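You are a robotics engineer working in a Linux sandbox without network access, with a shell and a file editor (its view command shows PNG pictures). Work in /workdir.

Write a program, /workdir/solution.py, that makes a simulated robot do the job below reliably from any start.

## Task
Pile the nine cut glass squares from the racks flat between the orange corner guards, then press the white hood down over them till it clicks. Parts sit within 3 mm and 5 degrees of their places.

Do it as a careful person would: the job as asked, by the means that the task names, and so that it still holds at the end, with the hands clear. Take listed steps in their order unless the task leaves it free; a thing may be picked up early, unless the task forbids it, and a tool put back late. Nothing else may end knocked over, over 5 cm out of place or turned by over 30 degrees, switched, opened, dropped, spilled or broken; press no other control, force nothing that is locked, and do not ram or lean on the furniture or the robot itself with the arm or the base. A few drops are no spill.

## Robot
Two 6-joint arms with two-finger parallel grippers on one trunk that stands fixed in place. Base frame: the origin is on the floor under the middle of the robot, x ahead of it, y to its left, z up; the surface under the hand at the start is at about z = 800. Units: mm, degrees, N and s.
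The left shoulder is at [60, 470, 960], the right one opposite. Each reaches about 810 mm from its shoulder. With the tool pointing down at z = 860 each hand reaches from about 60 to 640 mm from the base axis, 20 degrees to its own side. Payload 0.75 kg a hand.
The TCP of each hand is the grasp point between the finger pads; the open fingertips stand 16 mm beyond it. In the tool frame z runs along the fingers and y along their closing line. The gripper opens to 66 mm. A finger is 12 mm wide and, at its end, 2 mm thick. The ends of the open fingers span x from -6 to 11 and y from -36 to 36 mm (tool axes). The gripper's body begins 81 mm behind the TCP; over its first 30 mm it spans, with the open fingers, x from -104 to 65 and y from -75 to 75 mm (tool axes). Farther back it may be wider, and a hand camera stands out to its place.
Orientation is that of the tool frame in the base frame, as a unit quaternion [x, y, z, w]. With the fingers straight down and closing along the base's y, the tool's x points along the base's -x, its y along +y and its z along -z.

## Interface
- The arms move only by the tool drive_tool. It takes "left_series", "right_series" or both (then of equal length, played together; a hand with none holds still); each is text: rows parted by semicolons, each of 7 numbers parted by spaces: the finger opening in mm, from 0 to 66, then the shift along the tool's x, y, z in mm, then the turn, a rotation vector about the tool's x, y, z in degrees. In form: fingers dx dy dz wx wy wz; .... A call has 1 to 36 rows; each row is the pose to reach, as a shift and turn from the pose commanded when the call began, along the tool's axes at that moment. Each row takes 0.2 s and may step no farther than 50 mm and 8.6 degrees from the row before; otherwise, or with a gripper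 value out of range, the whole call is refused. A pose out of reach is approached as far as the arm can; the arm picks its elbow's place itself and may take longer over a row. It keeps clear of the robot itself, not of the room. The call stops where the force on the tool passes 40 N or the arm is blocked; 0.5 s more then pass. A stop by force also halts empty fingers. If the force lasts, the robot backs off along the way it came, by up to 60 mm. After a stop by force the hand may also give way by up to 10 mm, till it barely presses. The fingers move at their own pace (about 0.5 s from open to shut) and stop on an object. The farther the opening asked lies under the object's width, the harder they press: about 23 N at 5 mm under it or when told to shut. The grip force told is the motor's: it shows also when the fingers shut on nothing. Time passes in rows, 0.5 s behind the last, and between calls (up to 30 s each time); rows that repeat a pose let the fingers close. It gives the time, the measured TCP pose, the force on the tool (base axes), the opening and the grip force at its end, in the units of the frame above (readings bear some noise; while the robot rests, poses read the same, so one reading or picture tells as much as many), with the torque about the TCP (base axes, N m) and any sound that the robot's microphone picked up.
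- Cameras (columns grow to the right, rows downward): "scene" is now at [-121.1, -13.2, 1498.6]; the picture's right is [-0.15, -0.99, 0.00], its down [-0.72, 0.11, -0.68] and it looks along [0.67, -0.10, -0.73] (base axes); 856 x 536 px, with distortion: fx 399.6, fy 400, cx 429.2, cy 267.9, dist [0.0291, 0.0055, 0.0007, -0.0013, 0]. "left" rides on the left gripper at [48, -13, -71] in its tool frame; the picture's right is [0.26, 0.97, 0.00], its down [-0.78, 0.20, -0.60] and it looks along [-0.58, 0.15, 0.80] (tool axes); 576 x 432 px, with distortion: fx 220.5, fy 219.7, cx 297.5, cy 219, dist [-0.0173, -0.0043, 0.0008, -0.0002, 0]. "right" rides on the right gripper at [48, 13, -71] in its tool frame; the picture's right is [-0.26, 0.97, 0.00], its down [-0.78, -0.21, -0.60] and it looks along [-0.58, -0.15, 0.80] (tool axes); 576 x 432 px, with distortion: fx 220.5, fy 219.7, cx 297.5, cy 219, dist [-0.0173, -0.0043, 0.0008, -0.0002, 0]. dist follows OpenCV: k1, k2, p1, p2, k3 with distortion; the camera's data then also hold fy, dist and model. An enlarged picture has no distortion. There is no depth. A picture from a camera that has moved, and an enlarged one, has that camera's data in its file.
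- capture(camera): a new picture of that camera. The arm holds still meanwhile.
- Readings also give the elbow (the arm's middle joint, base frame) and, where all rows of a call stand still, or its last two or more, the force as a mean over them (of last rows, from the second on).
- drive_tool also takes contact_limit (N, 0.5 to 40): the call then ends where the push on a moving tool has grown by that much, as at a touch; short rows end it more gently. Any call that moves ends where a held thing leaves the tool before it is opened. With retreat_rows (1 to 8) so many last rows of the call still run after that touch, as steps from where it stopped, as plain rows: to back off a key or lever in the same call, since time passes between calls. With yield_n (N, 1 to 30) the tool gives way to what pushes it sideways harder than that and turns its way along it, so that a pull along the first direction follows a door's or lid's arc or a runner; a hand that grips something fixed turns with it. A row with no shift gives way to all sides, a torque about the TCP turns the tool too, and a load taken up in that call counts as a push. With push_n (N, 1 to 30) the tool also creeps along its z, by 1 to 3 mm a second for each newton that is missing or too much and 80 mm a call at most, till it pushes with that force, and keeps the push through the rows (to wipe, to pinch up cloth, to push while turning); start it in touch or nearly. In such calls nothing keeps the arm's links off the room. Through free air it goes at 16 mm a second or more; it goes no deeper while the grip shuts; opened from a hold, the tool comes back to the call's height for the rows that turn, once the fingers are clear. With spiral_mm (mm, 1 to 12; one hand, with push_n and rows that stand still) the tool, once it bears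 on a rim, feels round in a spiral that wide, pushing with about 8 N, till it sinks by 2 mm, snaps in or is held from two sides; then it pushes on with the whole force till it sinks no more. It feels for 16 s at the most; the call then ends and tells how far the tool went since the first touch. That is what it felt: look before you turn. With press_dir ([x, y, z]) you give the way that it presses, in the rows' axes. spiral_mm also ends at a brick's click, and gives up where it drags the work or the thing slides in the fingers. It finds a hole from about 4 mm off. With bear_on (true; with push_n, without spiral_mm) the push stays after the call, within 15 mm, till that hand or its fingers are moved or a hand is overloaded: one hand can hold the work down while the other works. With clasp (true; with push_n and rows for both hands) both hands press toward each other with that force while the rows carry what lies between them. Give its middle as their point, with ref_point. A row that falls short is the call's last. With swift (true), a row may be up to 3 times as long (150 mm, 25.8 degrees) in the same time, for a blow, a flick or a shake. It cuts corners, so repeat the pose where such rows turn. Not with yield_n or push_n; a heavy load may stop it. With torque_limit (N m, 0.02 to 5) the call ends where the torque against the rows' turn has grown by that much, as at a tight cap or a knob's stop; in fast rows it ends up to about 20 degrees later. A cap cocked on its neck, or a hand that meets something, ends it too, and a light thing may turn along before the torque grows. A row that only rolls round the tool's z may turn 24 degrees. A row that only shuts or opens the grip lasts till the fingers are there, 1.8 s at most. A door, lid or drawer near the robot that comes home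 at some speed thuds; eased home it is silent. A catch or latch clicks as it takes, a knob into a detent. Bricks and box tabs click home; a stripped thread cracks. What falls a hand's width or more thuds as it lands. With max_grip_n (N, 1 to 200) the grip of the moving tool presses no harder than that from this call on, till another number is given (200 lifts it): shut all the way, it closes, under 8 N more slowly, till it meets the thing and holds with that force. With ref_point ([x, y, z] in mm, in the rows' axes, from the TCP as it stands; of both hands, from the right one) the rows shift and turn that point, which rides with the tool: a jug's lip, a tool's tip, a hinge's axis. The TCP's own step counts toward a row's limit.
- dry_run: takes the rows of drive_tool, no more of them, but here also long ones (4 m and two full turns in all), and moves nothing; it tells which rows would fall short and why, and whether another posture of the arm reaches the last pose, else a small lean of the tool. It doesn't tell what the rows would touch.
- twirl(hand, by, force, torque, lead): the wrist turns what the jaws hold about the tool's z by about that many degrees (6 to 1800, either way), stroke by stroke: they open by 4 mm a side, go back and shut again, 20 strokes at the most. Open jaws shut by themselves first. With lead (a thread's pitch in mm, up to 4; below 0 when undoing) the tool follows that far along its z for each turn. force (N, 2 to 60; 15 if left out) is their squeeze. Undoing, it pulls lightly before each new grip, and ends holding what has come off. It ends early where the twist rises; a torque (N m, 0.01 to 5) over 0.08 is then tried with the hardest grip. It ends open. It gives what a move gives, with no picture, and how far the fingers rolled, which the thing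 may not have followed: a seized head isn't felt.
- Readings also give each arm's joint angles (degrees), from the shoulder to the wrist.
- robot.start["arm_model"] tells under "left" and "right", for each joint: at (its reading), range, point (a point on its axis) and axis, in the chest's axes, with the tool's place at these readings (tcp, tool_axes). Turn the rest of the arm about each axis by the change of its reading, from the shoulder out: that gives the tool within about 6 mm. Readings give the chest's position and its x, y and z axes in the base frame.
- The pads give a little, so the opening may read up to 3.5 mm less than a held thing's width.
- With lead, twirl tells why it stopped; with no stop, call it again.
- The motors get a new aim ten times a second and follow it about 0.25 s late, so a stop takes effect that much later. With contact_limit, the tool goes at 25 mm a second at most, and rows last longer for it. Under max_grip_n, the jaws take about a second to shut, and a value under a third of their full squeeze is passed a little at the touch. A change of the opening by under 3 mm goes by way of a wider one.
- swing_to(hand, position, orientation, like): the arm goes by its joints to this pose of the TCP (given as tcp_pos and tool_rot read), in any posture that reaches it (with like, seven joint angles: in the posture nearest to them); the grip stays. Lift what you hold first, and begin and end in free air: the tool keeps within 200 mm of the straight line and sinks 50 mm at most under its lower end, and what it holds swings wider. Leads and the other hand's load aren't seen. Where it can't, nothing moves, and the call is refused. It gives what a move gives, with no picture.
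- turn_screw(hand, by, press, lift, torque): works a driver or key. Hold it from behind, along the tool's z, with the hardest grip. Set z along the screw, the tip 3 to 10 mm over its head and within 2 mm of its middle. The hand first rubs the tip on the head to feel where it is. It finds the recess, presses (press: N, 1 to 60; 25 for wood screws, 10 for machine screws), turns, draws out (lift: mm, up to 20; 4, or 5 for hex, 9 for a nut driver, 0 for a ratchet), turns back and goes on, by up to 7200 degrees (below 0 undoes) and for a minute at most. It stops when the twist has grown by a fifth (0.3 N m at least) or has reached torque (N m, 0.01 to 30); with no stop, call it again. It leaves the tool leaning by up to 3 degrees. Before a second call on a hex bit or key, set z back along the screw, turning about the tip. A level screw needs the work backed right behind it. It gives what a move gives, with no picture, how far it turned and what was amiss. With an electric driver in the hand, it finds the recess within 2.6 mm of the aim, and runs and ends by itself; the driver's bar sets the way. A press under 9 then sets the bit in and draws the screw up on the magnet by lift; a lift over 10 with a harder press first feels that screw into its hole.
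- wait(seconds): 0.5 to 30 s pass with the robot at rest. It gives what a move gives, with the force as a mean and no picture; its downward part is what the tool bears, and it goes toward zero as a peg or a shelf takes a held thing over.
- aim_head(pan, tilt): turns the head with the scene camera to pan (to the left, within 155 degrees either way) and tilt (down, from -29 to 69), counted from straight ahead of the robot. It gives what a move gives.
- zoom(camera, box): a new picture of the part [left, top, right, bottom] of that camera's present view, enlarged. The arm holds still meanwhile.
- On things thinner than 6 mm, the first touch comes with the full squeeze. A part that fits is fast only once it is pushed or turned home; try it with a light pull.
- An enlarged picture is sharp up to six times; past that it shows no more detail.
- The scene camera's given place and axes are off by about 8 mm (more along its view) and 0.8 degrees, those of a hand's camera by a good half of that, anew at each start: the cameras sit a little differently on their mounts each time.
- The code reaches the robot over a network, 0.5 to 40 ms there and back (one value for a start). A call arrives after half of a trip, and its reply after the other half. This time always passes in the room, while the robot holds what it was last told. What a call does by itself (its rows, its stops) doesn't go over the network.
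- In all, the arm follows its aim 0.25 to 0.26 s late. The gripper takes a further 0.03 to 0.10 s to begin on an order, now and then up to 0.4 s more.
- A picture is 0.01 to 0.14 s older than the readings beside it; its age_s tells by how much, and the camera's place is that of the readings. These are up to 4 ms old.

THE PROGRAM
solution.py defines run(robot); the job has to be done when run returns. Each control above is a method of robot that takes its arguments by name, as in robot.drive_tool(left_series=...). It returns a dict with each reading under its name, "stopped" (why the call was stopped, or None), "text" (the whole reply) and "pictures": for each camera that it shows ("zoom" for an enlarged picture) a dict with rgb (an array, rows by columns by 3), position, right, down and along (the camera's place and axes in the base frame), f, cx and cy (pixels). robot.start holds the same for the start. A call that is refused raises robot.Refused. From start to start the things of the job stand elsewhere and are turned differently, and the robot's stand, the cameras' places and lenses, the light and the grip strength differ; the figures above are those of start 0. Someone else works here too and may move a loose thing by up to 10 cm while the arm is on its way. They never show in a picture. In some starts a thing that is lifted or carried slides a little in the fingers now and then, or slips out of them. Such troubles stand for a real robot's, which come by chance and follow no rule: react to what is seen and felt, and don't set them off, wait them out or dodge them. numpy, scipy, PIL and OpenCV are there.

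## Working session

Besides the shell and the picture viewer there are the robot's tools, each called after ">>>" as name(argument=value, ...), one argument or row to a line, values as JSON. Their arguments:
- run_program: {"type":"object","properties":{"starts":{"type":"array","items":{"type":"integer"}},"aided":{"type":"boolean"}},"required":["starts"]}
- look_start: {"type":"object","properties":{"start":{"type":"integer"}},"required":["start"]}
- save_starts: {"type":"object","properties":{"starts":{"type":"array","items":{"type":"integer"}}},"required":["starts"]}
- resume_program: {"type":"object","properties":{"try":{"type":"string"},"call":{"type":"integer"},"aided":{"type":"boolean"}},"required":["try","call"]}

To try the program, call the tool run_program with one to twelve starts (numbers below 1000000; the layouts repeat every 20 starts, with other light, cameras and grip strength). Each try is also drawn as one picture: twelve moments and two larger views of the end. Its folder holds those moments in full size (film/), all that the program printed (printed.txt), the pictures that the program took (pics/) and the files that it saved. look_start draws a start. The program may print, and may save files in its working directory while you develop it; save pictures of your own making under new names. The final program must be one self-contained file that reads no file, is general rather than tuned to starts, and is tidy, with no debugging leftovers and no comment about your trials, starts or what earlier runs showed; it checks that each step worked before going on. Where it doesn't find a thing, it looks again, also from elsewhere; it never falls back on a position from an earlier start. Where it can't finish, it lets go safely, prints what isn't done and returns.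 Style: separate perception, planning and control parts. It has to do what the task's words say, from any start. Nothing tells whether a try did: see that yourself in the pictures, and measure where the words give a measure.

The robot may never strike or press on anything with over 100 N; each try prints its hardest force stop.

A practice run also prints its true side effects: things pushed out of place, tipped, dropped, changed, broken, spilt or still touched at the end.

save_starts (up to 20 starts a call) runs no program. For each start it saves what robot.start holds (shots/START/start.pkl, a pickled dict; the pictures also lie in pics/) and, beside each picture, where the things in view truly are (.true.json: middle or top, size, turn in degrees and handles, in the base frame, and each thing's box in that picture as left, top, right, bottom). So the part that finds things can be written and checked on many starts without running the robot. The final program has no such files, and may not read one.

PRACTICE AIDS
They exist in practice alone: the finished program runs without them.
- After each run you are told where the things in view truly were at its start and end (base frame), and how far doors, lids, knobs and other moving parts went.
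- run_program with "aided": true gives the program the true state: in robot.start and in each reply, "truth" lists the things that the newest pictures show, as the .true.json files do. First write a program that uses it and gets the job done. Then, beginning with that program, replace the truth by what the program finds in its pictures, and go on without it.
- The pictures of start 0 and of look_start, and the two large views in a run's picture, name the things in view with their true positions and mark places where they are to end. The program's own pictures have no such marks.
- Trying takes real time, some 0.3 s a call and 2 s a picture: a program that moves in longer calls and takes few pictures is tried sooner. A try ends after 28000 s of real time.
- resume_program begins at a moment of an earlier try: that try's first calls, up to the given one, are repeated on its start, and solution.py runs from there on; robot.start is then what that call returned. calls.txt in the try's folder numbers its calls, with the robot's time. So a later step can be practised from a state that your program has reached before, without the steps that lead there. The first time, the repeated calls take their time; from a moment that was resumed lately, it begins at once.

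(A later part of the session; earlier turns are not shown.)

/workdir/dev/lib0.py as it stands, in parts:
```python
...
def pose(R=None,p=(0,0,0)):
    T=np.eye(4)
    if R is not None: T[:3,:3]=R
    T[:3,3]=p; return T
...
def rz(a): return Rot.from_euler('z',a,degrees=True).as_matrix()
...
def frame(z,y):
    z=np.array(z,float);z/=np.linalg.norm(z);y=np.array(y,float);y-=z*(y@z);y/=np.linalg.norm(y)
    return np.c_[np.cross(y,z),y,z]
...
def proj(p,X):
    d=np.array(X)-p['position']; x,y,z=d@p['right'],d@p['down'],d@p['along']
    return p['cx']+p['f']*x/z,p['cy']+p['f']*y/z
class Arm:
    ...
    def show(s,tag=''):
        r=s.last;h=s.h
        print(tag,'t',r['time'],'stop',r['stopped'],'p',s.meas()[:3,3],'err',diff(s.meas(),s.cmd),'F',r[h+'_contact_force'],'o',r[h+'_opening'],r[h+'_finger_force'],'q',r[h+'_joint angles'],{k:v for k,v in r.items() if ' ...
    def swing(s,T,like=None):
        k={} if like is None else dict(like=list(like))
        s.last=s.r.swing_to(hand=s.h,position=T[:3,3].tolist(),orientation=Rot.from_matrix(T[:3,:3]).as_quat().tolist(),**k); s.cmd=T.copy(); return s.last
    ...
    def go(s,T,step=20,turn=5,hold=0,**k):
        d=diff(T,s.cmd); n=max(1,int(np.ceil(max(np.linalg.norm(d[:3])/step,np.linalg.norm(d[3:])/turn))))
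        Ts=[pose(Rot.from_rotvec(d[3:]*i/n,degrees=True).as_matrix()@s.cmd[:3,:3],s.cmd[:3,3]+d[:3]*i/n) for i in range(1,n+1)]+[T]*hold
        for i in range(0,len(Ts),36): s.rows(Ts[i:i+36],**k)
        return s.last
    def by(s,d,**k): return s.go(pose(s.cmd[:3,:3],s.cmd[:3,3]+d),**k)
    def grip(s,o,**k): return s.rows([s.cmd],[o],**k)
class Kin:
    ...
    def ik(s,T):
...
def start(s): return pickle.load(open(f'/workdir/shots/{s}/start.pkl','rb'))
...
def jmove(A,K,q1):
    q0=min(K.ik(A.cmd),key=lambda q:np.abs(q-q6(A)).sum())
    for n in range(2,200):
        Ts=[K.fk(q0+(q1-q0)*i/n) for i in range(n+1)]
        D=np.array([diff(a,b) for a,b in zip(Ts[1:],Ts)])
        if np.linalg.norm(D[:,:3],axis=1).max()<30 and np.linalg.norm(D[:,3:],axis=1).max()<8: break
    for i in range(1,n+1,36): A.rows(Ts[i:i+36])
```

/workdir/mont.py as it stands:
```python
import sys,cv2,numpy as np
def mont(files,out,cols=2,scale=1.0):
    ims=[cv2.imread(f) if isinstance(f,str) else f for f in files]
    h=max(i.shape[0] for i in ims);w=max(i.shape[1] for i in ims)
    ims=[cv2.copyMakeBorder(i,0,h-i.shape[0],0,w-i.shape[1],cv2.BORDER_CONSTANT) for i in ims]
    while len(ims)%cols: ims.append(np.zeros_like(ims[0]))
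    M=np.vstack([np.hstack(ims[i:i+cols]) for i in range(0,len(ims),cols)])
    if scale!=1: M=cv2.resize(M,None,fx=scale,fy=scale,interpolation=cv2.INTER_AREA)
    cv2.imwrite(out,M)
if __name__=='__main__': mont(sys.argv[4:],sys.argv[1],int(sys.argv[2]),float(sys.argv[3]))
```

View /workdir/pics/m.png

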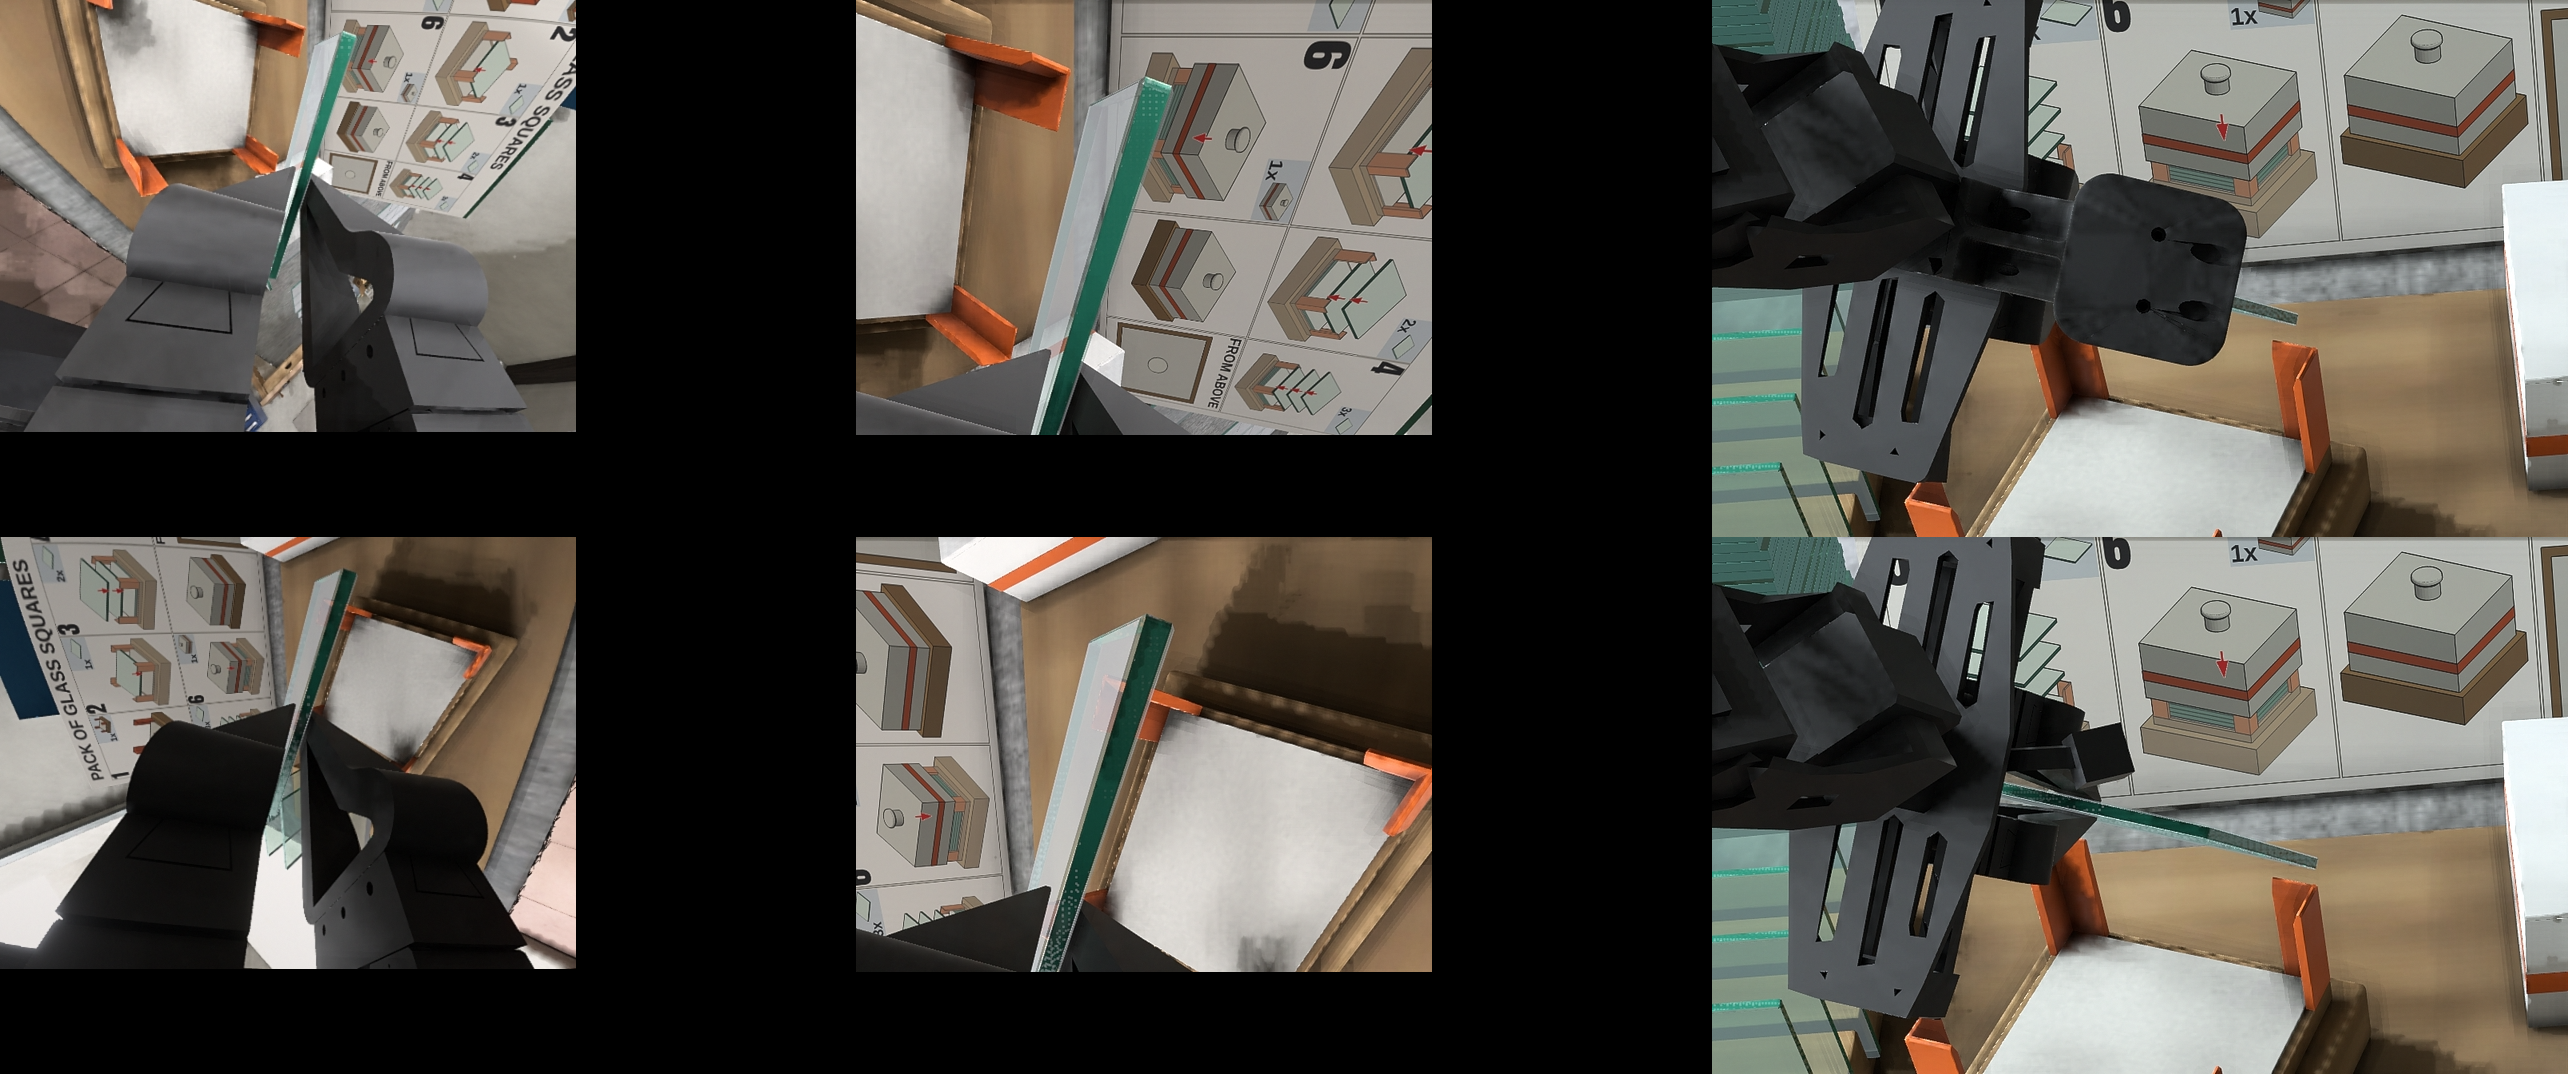

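View /workdir/pics/m2.png

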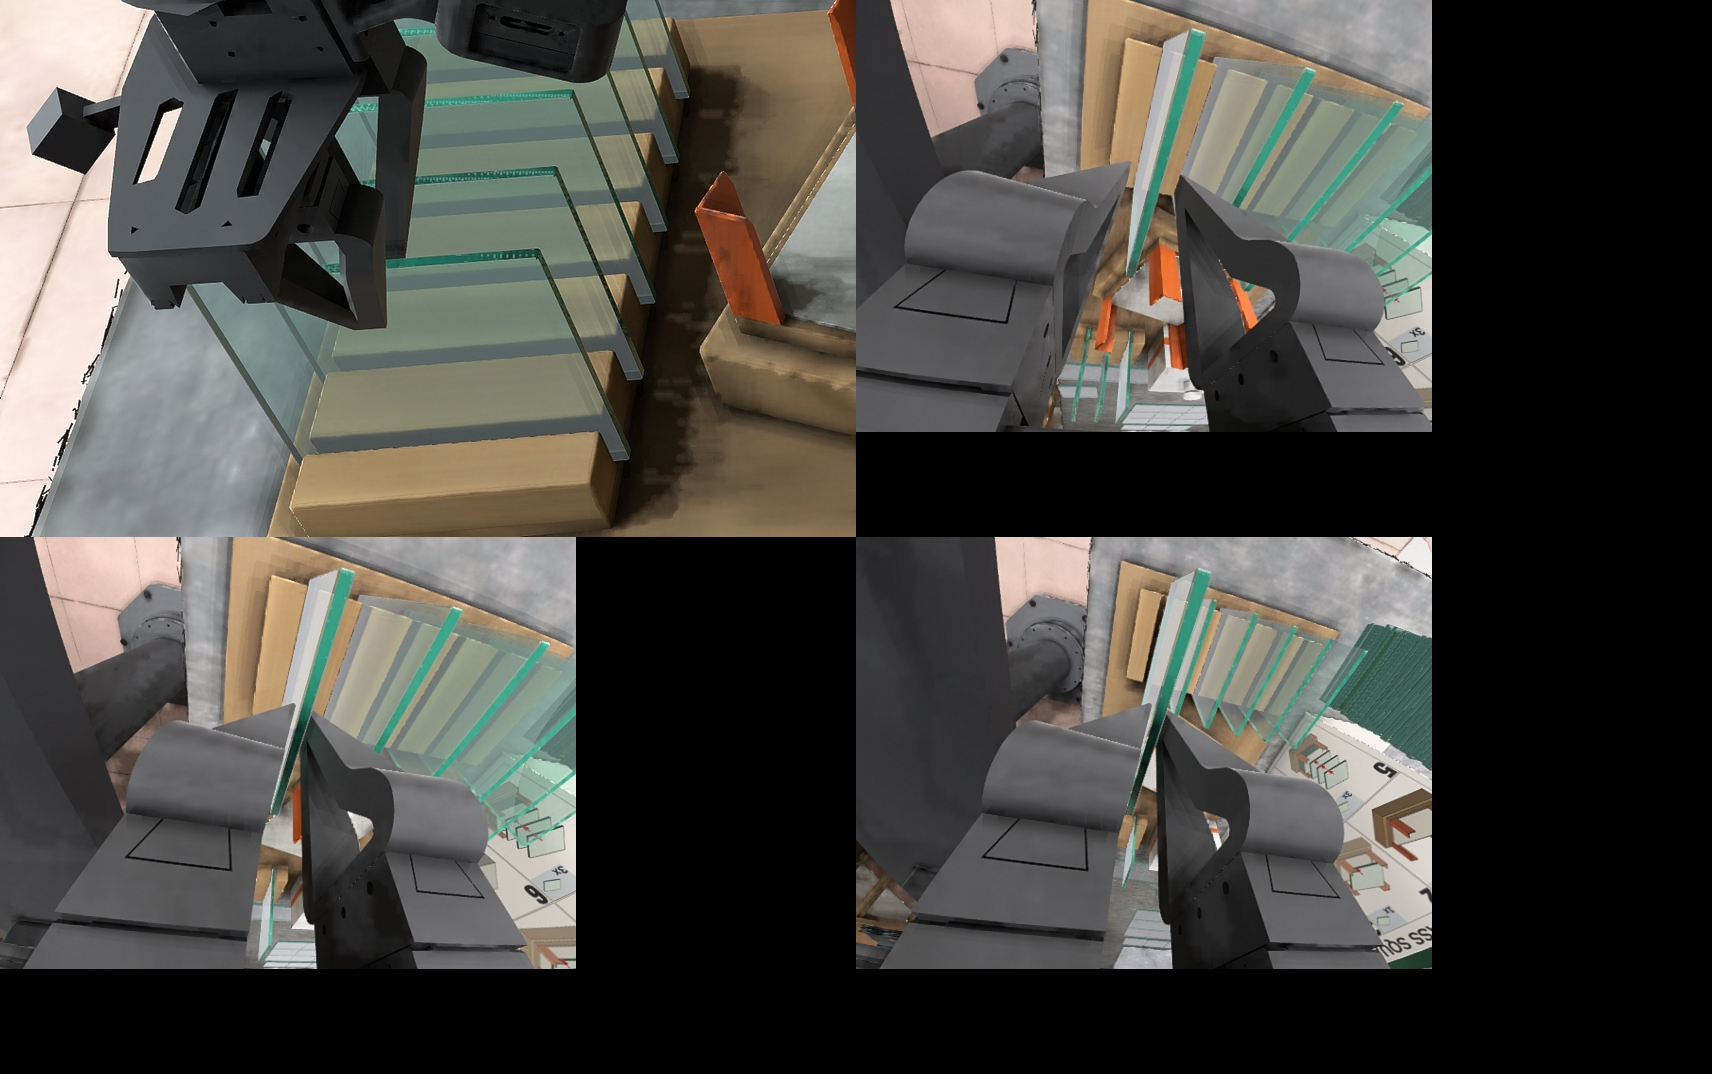

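```bash
cd /workdir; cat > solution.py <<'E'
import sys; sys.path.insert(0,'/workdir/dev')
from lib0 import *
def run(robot):
    L,R=Arm(robot,'left'),Arm(robot,'right'); K=Kin(start(1),'right')
    L.swing(pose(frame([0,0,-1],[0,1,0]),[300,520,1150]))
    R.swing(pose(frame([0,0,-1],[0,1,0]),[300,-520,1150]))
    r=robot.capture(camera='scene'); p=r['pictures']['scene']; T=r['truth']
    def z(c,w=72,cam='scene',p=p):
        u,v=proj(p,c); a=.625 if cam=='scene' else .75
        return robot.zoom(camera=cam,box=[u-w,v-w*a,u+w,v+w*a])
    H=[t for t in T if 'hood' in t['name']][0]; h=np.array(H['centre']); print(H)
    z(h,60)
    R.swing(pose(frame([0,0,-1],[0,1,0]),h+[-40,0,130]))
    q=robot.capture(camera='right')['pictures']['right']; z(h,130,'right',q)
    R.go(pose(frame([0,0,-1],[0,1,0]),h+[0,0,80])); R.show()
    q=robot.capture(camera='right')['pictures']['right']
    R.go(pose(frame([0,0,-1],[0,1,0]),h+[0,0,40])); R.show()
    z(h+[0,0,30],60)
    q=robot.capture(camera='right')['pictures']['right']
    R.grip(0); R.show()
    R.by([0,0,200]); R.show()
    r=robot.capture(camera='right'); print([t for t in r['truth'] if 'hood' in t['name']])
    z(h+[0,0,180],72)
    R.by([-60,100,20]); R.show()
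    c=h+[-60,100,160]
    d=np.array([0.3,-.85,.45]); d/=np.linalg.norm(d)
    L.swing(pose(frame(d,[1,0,0]),c-d*130+[0,0,10])); L.show()
    q=robot.capture(camera='left')['pictures']['left']; z(c,110,'left',q); z(c,50,'left',q)
E
```

```text
(no output)
```

>>> run_program(
  starts=[4],
  aided=true,
)

```text
start 4: the program crashed; ended at 13 s after 18 calls; force stops 0; side effects: pile hood is still touched; picture: runs/008_start4/film.png
truly, at the start (base frame, mm): square packing base middle [457.0, -72.0, 858.0], turned 138.0 degrees; cut glass square middle [288.0, 110.0, 871.0], turned -89.0 degrees; cut glass square middle [324.0, 111.0, 871.0], turned -89.0 degrees; cut glass square middle [360.0, 112.0, 871.0], turned -89.0 degrees; cut glass square middle [396.0, 113.0, 871.0], turned -89.0 degrees; cut glass square middle [432.0, 114.0, 871.0], turned -89.0 degrees; cut glass square middle [468.0, 115.0, 871.0], turned -89.0 degrees; cut glass square middle [273.0, -290.0, 871.0], turned -89.0 degrees; cut glass square middle [309.0, -289.0, 871.0], turned -89.0 degrees; cut glass square middle [345.0, -289.0, 871.0], turned -89.0 degrees; white packing hood middle [459.0, -308.0, 855.0], turned -106.0 degrees; packing board middle [383.0, -88.0, 818.0], turned -89.0 degrees; second square of the single glass strip middle [361.0, -499.0, 802.0], turned -91.0 degrees; top square of the stack middle [625.0, 166.0, 973.0], turned -89.0 degrees; stacked glass square middle [624.0, 167.0, 963.0], turned -90.0 degrees; stacked glass square middle [627.0, 165.0, 968.0], turned -90.0 degrees
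truly, at the end (base frame, mm): square packing base middle [457.0, -72.0, 858.0], turned 138.0 degrees; cut glass square middle [288.0, 110.0, 871.0], turned -89.0 degrees; cut glass square middle [324.0, 111.0, 871.0], turned -89.0 degrees; cut glass square middle [360.0, 112.0, 871.0], turned -89.0 degrees; cut glass square middle [396.0, 113.0, 871.0], turned -89.0 degrees; cut glass square middle [432.0, 114.0, 871.0], turned -89.0 degrees; cut glass square middle [468.0, 115.0, 871.0], turned -89.0 degrees; cut glass square middle [273.0, -290.0, 871.0], turned -89.0 degrees; cut glass square middle [309.0, -289.0, 871.0], turned -89.0 degrees; cut glass square middle [345.0, -289.0, 871.0], turned -89.0 degrees; white packing hood middle [405.0, -208.0, 1068.0], turned -107.0 degrees; packing board middle [383.0, -88.0, 818.0], turned -89.0 degrees; leaflet middle [693.0, -169.0, 933.0], turned -90.0 degrees; second square of the single glass strip middle [361.0, -499.0, 802.0], turned -91.0 degrees; third square of the single glass strip middle [470.0, -501.0, 802.0], turned -91.0 degrees; first square of the single glass strip middle [252.0, -497.0, 802.0], turned -91.0 degrees
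{'name': 'white packing hood', 'centre': [459.0, -308.0, 855.0], 'size': [127.0, 127.0, 92.0], 'yaw': -106.0, 'tilt': 0, 'foot_top_z': [809.0, 900.0]}
 t 6.6 stop None p [ 454.1 -308.3  931. ] err [-4.9  -0.3  -4.   -0.34  1.03 -0.11] F [-6.6, -1.6, -0.6] o 66.0 0.1 q [22.3, 17.4, 0.0, 91.6, 0.1, 72.1, 22.3] {}
 t 7.5 stop None p [ 456.8 -307.   895.9] err [-2.2   1.    0.9  -0.11  0.34  0.  ] F [-1.1, 0.2, 10.6] o 65.6 0.1 q [22.3, 19.9, 0.0, 95.0, 0.1, 65.5, 22.2] {}
 t 8.7 stop None p [ 457.8 -307.8  895. ] err [-1.2   0.2   0.    0.    0.    0.11] F [-0.9, -1.1, 9.3] o 27.8 24.4 q [22.2, 19.9, 0.0, 95.2, 0.0, 65.0, 22.1] {}
 t 11.2 stop None p [ 459.4 -307.3 1083.3] err [  0.4    0.7  -11.7   -0.57   1.49   0.  ] F [-3.8, -1.5, -5.2] o 27.8 23.8 q [22.1, 16.3, 0.0, 63.8, 0.0, 101.6, 22.1] {}
[{'name': 'white packing hood', 'centre': [463.0, -307.0, 1043.0], 'size': [127.0, 127.0, 92.0], 'yaw': -106.0, 'tilt': 1, 'foot_top_z': [995.0, 1090.0]}]
 t 12.9 stop None p [ 399.8 -209.8 1109.2] err [ 0.8  -1.8  -5.8  -0.46  0.57  0.11] F [-7.2, -6.2, -6.5] o 27.8 24.2 q [37.4, 16.2, 0.0, 58.8, 0.0, 105.8, 37.3] {}
Traceback (most recent call last):
  File "solution.py", line 27, in run
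    L.swing(pose(frame(d,[1,0,0]),c-d*130+[0,0,10])); L.show()
    ~~~~~~~^^^^^^^^^^^^^^^^^^^^^^^^^^^^^^^^^^^^^^^^^
  File "/workdir/dev/lib0.py", line 31, in swing
    s.last=s.r.swing_to(hand=s.h,position=T[:3,3].tolist(),orientation=Rot.from_matrix(T[:3,:3]).as_quat().tolist(),**k); s.cmd=T.copy(); return s.last
           ~~~~~~~~~~~~^^^^^^^^^^^^^^^^^^^^^^^^^^^^^^^^^^^^^^^^^^^^^^^^^^^^^^^^^^^^^^^^^^^^^^^^^^^^^^^^^^^^^^^^^^^^^^^^^
Refused: it found no way there; nothing moved
```

```bash
cd /workdir; cat > solution.py <<'E'
import sys; sys.path.insert(0,'/workdir/dev')
from lib0 import *
def run(robot):
    L,R=Arm(robot,'left'),Arm(robot,'right'); K=Kin(start(1),'left')
    def z(c,w=72,cam='scene',p=None):
        u,v=proj(p,c); a=.625 if cam=='scene' else .75
        return robot.zoom(camera=cam,box=[u-w,v-w*a,u+w,v+w*a])
    R.cmd=pose(frame([0,0,-1],[0,1,0]),[399,-208,1115]); R.open=0
    R.go(pose(frame([0,0,-1],[0,1,0]),[360,-140,1270])); R.show()
    c=np.array([365,-140,1200.])
    d=np.array([0.4,-.85,.15]); d/=np.linalg.norm(d)
    T=pose(frame(d,[-1,0,0]),c-d*150+[0,0,-70]); print(T,K.ik(T))
    if T[2,0]>0: T=T@pose(rz(180))
    print(K.ik(T))
    L.swing(T); L.show()
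    q=robot.capture(camera='left')['pictures']['left']; z(c,110,'left',q); z(c+[0,-40,-20],50,'left',q)
E
```

```text
(no output)
```

>>> resume_program(
  try="008_start4",
  call=17,
  aided=true,
)

```text
start 4: the program crashed; ended at 14 s after 2 calls; force stops 0; side effects: pile hood is still touched; picture: runs/009_start4/film.png
truly, at the start (base frame, mm): square packing base middle [457.0, -72.0, 858.0], turned 138.0 degrees; cut glass square middle [288.0, 110.0, 871.0], turned -89.0 degrees; cut glass square middle [324.0, 111.0, 871.0], turned -89.0 degrees; cut glass square middle [360.0, 112.0, 871.0], turned -89.0 degrees; cut glass square middle [396.0, 113.0, 871.0], turned -89.0 degrees; cut glass square middle [432.0, 114.0, 871.0], turned -89.0 degrees; cut glass square middle [468.0, 115.0, 871.0], turned -89.0 degrees; cut glass square middle [273.0, -290.0, 871.0], turned -89.0 degrees; cut glass square middle [309.0, -289.0, 871.0], turned -89.0 degrees; cut glass square middle [345.0, -289.0, 871.0], turned -89.0 degrees; white packing hood middle [459.0, -308.0, 855.0], turned -106.0 degrees; packing board middle [383.0, -88.0, 818.0], turned -89.0 degrees; second square of the single glass strip middle [361.0, -499.0, 802.0], turned -91.0 degrees; top square of the stack middle [625.0, 166.0, 973.0], turned -89.0 degrees; stacked glass square middle [624.0, 167.0, 963.0], turned -90.0 degrees; stacked glass square middle [627.0, 165.0, 968.0], turned -90.0 degrees
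truly, at the end (base frame, mm): square packing base middle [457.0, -72.0, 858.0], turned 138.0 degrees; cut glass square middle [288.0, 110.0, 871.0], turned -89.0 degrees; cut glass square middle [324.0, 111.0, 871.0], turned -89.0 degrees; cut glass square middle [360.0, 112.0, 871.0], turned -89.0 degrees; cut glass square middle [396.0, 113.0, 871.0], turned -89.0 degrees; cut glass square middle [432.0, 114.0, 871.0], turned -89.0 degrees; cut glass square middle [468.0, 115.0, 871.0], turned -89.0 degrees; cut glass square middle [273.0, -290.0, 871.0], turned -89.0 degrees; cut glass square middle [309.0, -289.0, 871.0], turned -89.0 degrees; cut glass square middle [345.0, -289.0, 871.0], turned -89.0 degrees; white packing hood middle [389.0, -176.0, 1130.0], turned -108.0 degrees; packing board middle [383.0, -88.0, 818.0], turned -89.0 degrees; leaflet middle [693.0, -169.0, 933.0], turned -90.0 degrees
 t 14.2 stop None p [ 384.5 -181.1 1171.2] err [ 24.5  -41.1  -98.8   -0.57   0.57   0.  ] F [-7.6, -6.7, -9.1] o 27.9 24.2 q [41.7, 27.8, 0.0, 27.0, 0.0, 126.1, 41.6] {}
[[   0.     -0.91    0.42  301.93]
 [   0.17   -0.41   -0.89   -5.97]
 [   0.98    0.07    0.16 1106.35]
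 [   0.      0.      0.      1.  ]] [array([  62.02,    6.65,  119.32,   -3.87,  -45.12, -172.58])]
[array([ 62.02,   6.65, 119.32,  -3.87, -45.12,   7.42])]
Traceback (most recent call last):
  File "solution.py", line 15, in run
    L.swing(T); L.show()
    ~~~~~~~^^^
  File "/workdir/dev/lib0.py", line 31, in swing
    s.last=s.r.swing_to(hand=s.h,position=T[:3,3].tolist(),orientation=Rot.from_matrix(T[:3,:3]).as_quat().tolist(),**k); s.cmd=T.copy(); return s.last
           ~~~~~~~~~~~~^^^^^^^^^^^^^^^^^^^^^^^^^^^^^^^^^^^^^^^^^^^^^^^^^^^^^^^^^^^^^^^^^^^^^^^^^^^^^^^^^^^^^^^^^^^^^^^^^
Refused: it found no way there; nothing moved
```

```bash
cd /workdir; cat > solution.py <<'E'
import sys; sys.path.insert(0,'/workdir/dev')
from lib0 import *
def run(robot):
    L,R=Arm(robot,'left'),Arm(robot,'right'); K=Kin(start(1),'left')
    def z(c,w=72,cam='scene',p=None):
        u,v=proj(p,c); a=.625 if cam=='scene' else .75
        return robot.zoom(camera=cam,box=[u-w,v-w*a,u+w,v+w*a])
    R.cmd=pose(frame([0,0,-1],[0,1,0]),[399,-208,1115]); R.open=0
    R.go(pose(frame([0,0.42,-.9],[1,0,0]),[400,-200,1180])); R.show()
    c=np.array([400,-170,1115.])
    d=np.array([0.35,-.9,-.15]); d/=np.linalg.norm(d)
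    T=pose(frame(d,[-1,0,0]),[330,10,1030])
    if T[2,0]>0: T=T@pose(rz(180))
    print(K.ik(T)); L.cmd=pose(frame([0,0,-1],[0,1,0]),[300,520,1150])
    jmove(L,K,K.ik(T)[0]); L.show()
    q=robot.capture(camera='left')['pictures']['left']; z(c,110,'left',q); z(c+[0,-40,-20],50,'left',q)
E
```

```text
(no output)
```

>>> resume_program(
  try="008_start4",
  call=17,
  aided=true,
)

```text
start 4: the program ran to its end; ended at 26 s after 6 calls; force stops 0; side effects: pile hood is still touched; picture: runs/010_start4/film.png
truly, at the start (base frame, mm): square packing base middle [457.0, -72.0, 858.0], turned 138.0 degrees; cut glass square middle [288.0, 110.0, 871.0], turned -89.0 degrees; cut glass square middle [324.0, 111.0, 871.0], turned -89.0 degrees; cut glass square middle [360.0, 112.0, 871.0], turned -89.0 degrees; cut glass square middle [396.0, 113.0, 871.0], turned -89.0 degrees; cut glass square middle [432.0, 114.0, 871.0], turned -89.0 degrees; cut glass square middle [468.0, 115.0, 871.0], turned -89.0 degrees; cut glass square middle [273.0, -290.0, 871.0], turned -89.0 degrees; cut glass square middle [309.0, -289.0, 871.0], turned -89.0 degrees; cut glass square middle [345.0, -289.0, 871.0], turned -89.0 degrees; white packing hood middle [459.0, -308.0, 855.0], turned -106.0 degrees; packing board middle [383.0, -88.0, 818.0], turned -89.0 degrees; second square of the single glass strip middle [361.0, -499.0, 802.0], turned -91.0 degrees; top square of the stack middle [625.0, 166.0, 973.0], turned -89.0 degrees; stacked glass square middle [624.0, 167.0, 963.0], turned -90.0 degrees; stacked glass square middle [627.0, 165.0, 968.0], turned -90.0 degrees
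truly, at the end (base frame, mm): square packing base middle [457.0, -72.0, 858.0], turned 138.0 degrees; cut glass square middle [288.0, 110.0, 871.0], turned -89.0 degrees; cut glass square middle [324.0, 111.0, 871.0], turned -89.0 degrees; cut glass square middle [360.0, 112.0, 871.0], turned -89.0 degrees; cut glass square middle [396.0, 113.0, 871.0], turned -89.0 degrees; cut glass square middle [432.0, 114.0, 871.0], turned -89.0 degrees; cut glass square middle [468.0, 115.0, 871.0], turned -89.0 degrees; cut glass square middle [273.0, -290.0, 871.0], turned -89.0 degrees; cut glass square middle [309.0, -289.0, 871.0], turned -89.0 degrees; cut glass square middle [345.0, -289.0, 871.0], turned -89.0 degrees; white packing hood middle [412.0, -180.0, 1118.0], turned 163.0 degrees; packing board middle [383.0, -88.0, 818.0], turned -89.0 degrees; top square of the stack middle [625.0, 166.0, 973.0], turned -89.0 degrees; stacked glass square middle [624.0, 167.0, 963.0], turned -90.0 degrees; stacked glass square middle [627.0, 165.0, 968.0], turned -90.0 degrees; stacked glass square middle [624.0, 164.0, 953.0], turned -89.0 degrees
 t 17.2 stop None p [ 406.5 -195.5 1160.2] err [  6.5    4.5  -19.8   -1.59   2.3    0.51] F [10.0, 5.7, 6.3] o 27.9 23.9 q [28.8, 12.5, 0.0, 57.4, 21.9, 99.7, 124.5] {}
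[array([  54.27,    8.84,  119.62,  152.51,   32.37, -161.96]), array([ 54.27,   8.84, 119.62, -27.49, -32.37,  18.04])]
 t 26.1 stop None p [ 331.    11.9 1027.1] err [ 1.    1.9  -2.9   0.08  0.13  0.07] F [0.4, 1.3, 1.6] o 65.7 0.1 q [54.0, 9.0, 0.0, 120.0, 152.4, 32.8, -161.9] {}
```

```bash
cd /workdir/runs; ls 008_start4/pics/*.png 010_start4/pics/*.png; python3 /workdir/mont.py /workdir/pics/m.png 3 0.75 $(ls 008_start4/pics/*.png | grep -v -e scene -e 000_) ; python3 /workdir/mont.py /workdir/pics/m2.png 3 1 $(ls 010_start4/pics/*.png | tail -3)
```

```text
008_start4/pics/000_left.png
008_start4/pics/000_right.png
008_start4/pics/000_scene.png
008_start4/pics/003_scene.png
008_start4/pics/004_zoom.png
008_start4/pics/006_right.png
008_start4/pics/007_zoom.png
008_start4/pics/009_right.png
008_start4/pics/011_zoom.png
008_start4/pics/012_right.png
008_start4/pics/016_right.png
008_start4/pics/017_zoom.png
010_start4/pics/027_left.png
010_start4/pics/028_zoom.png
010_start4/pics/029_zoom.png
```

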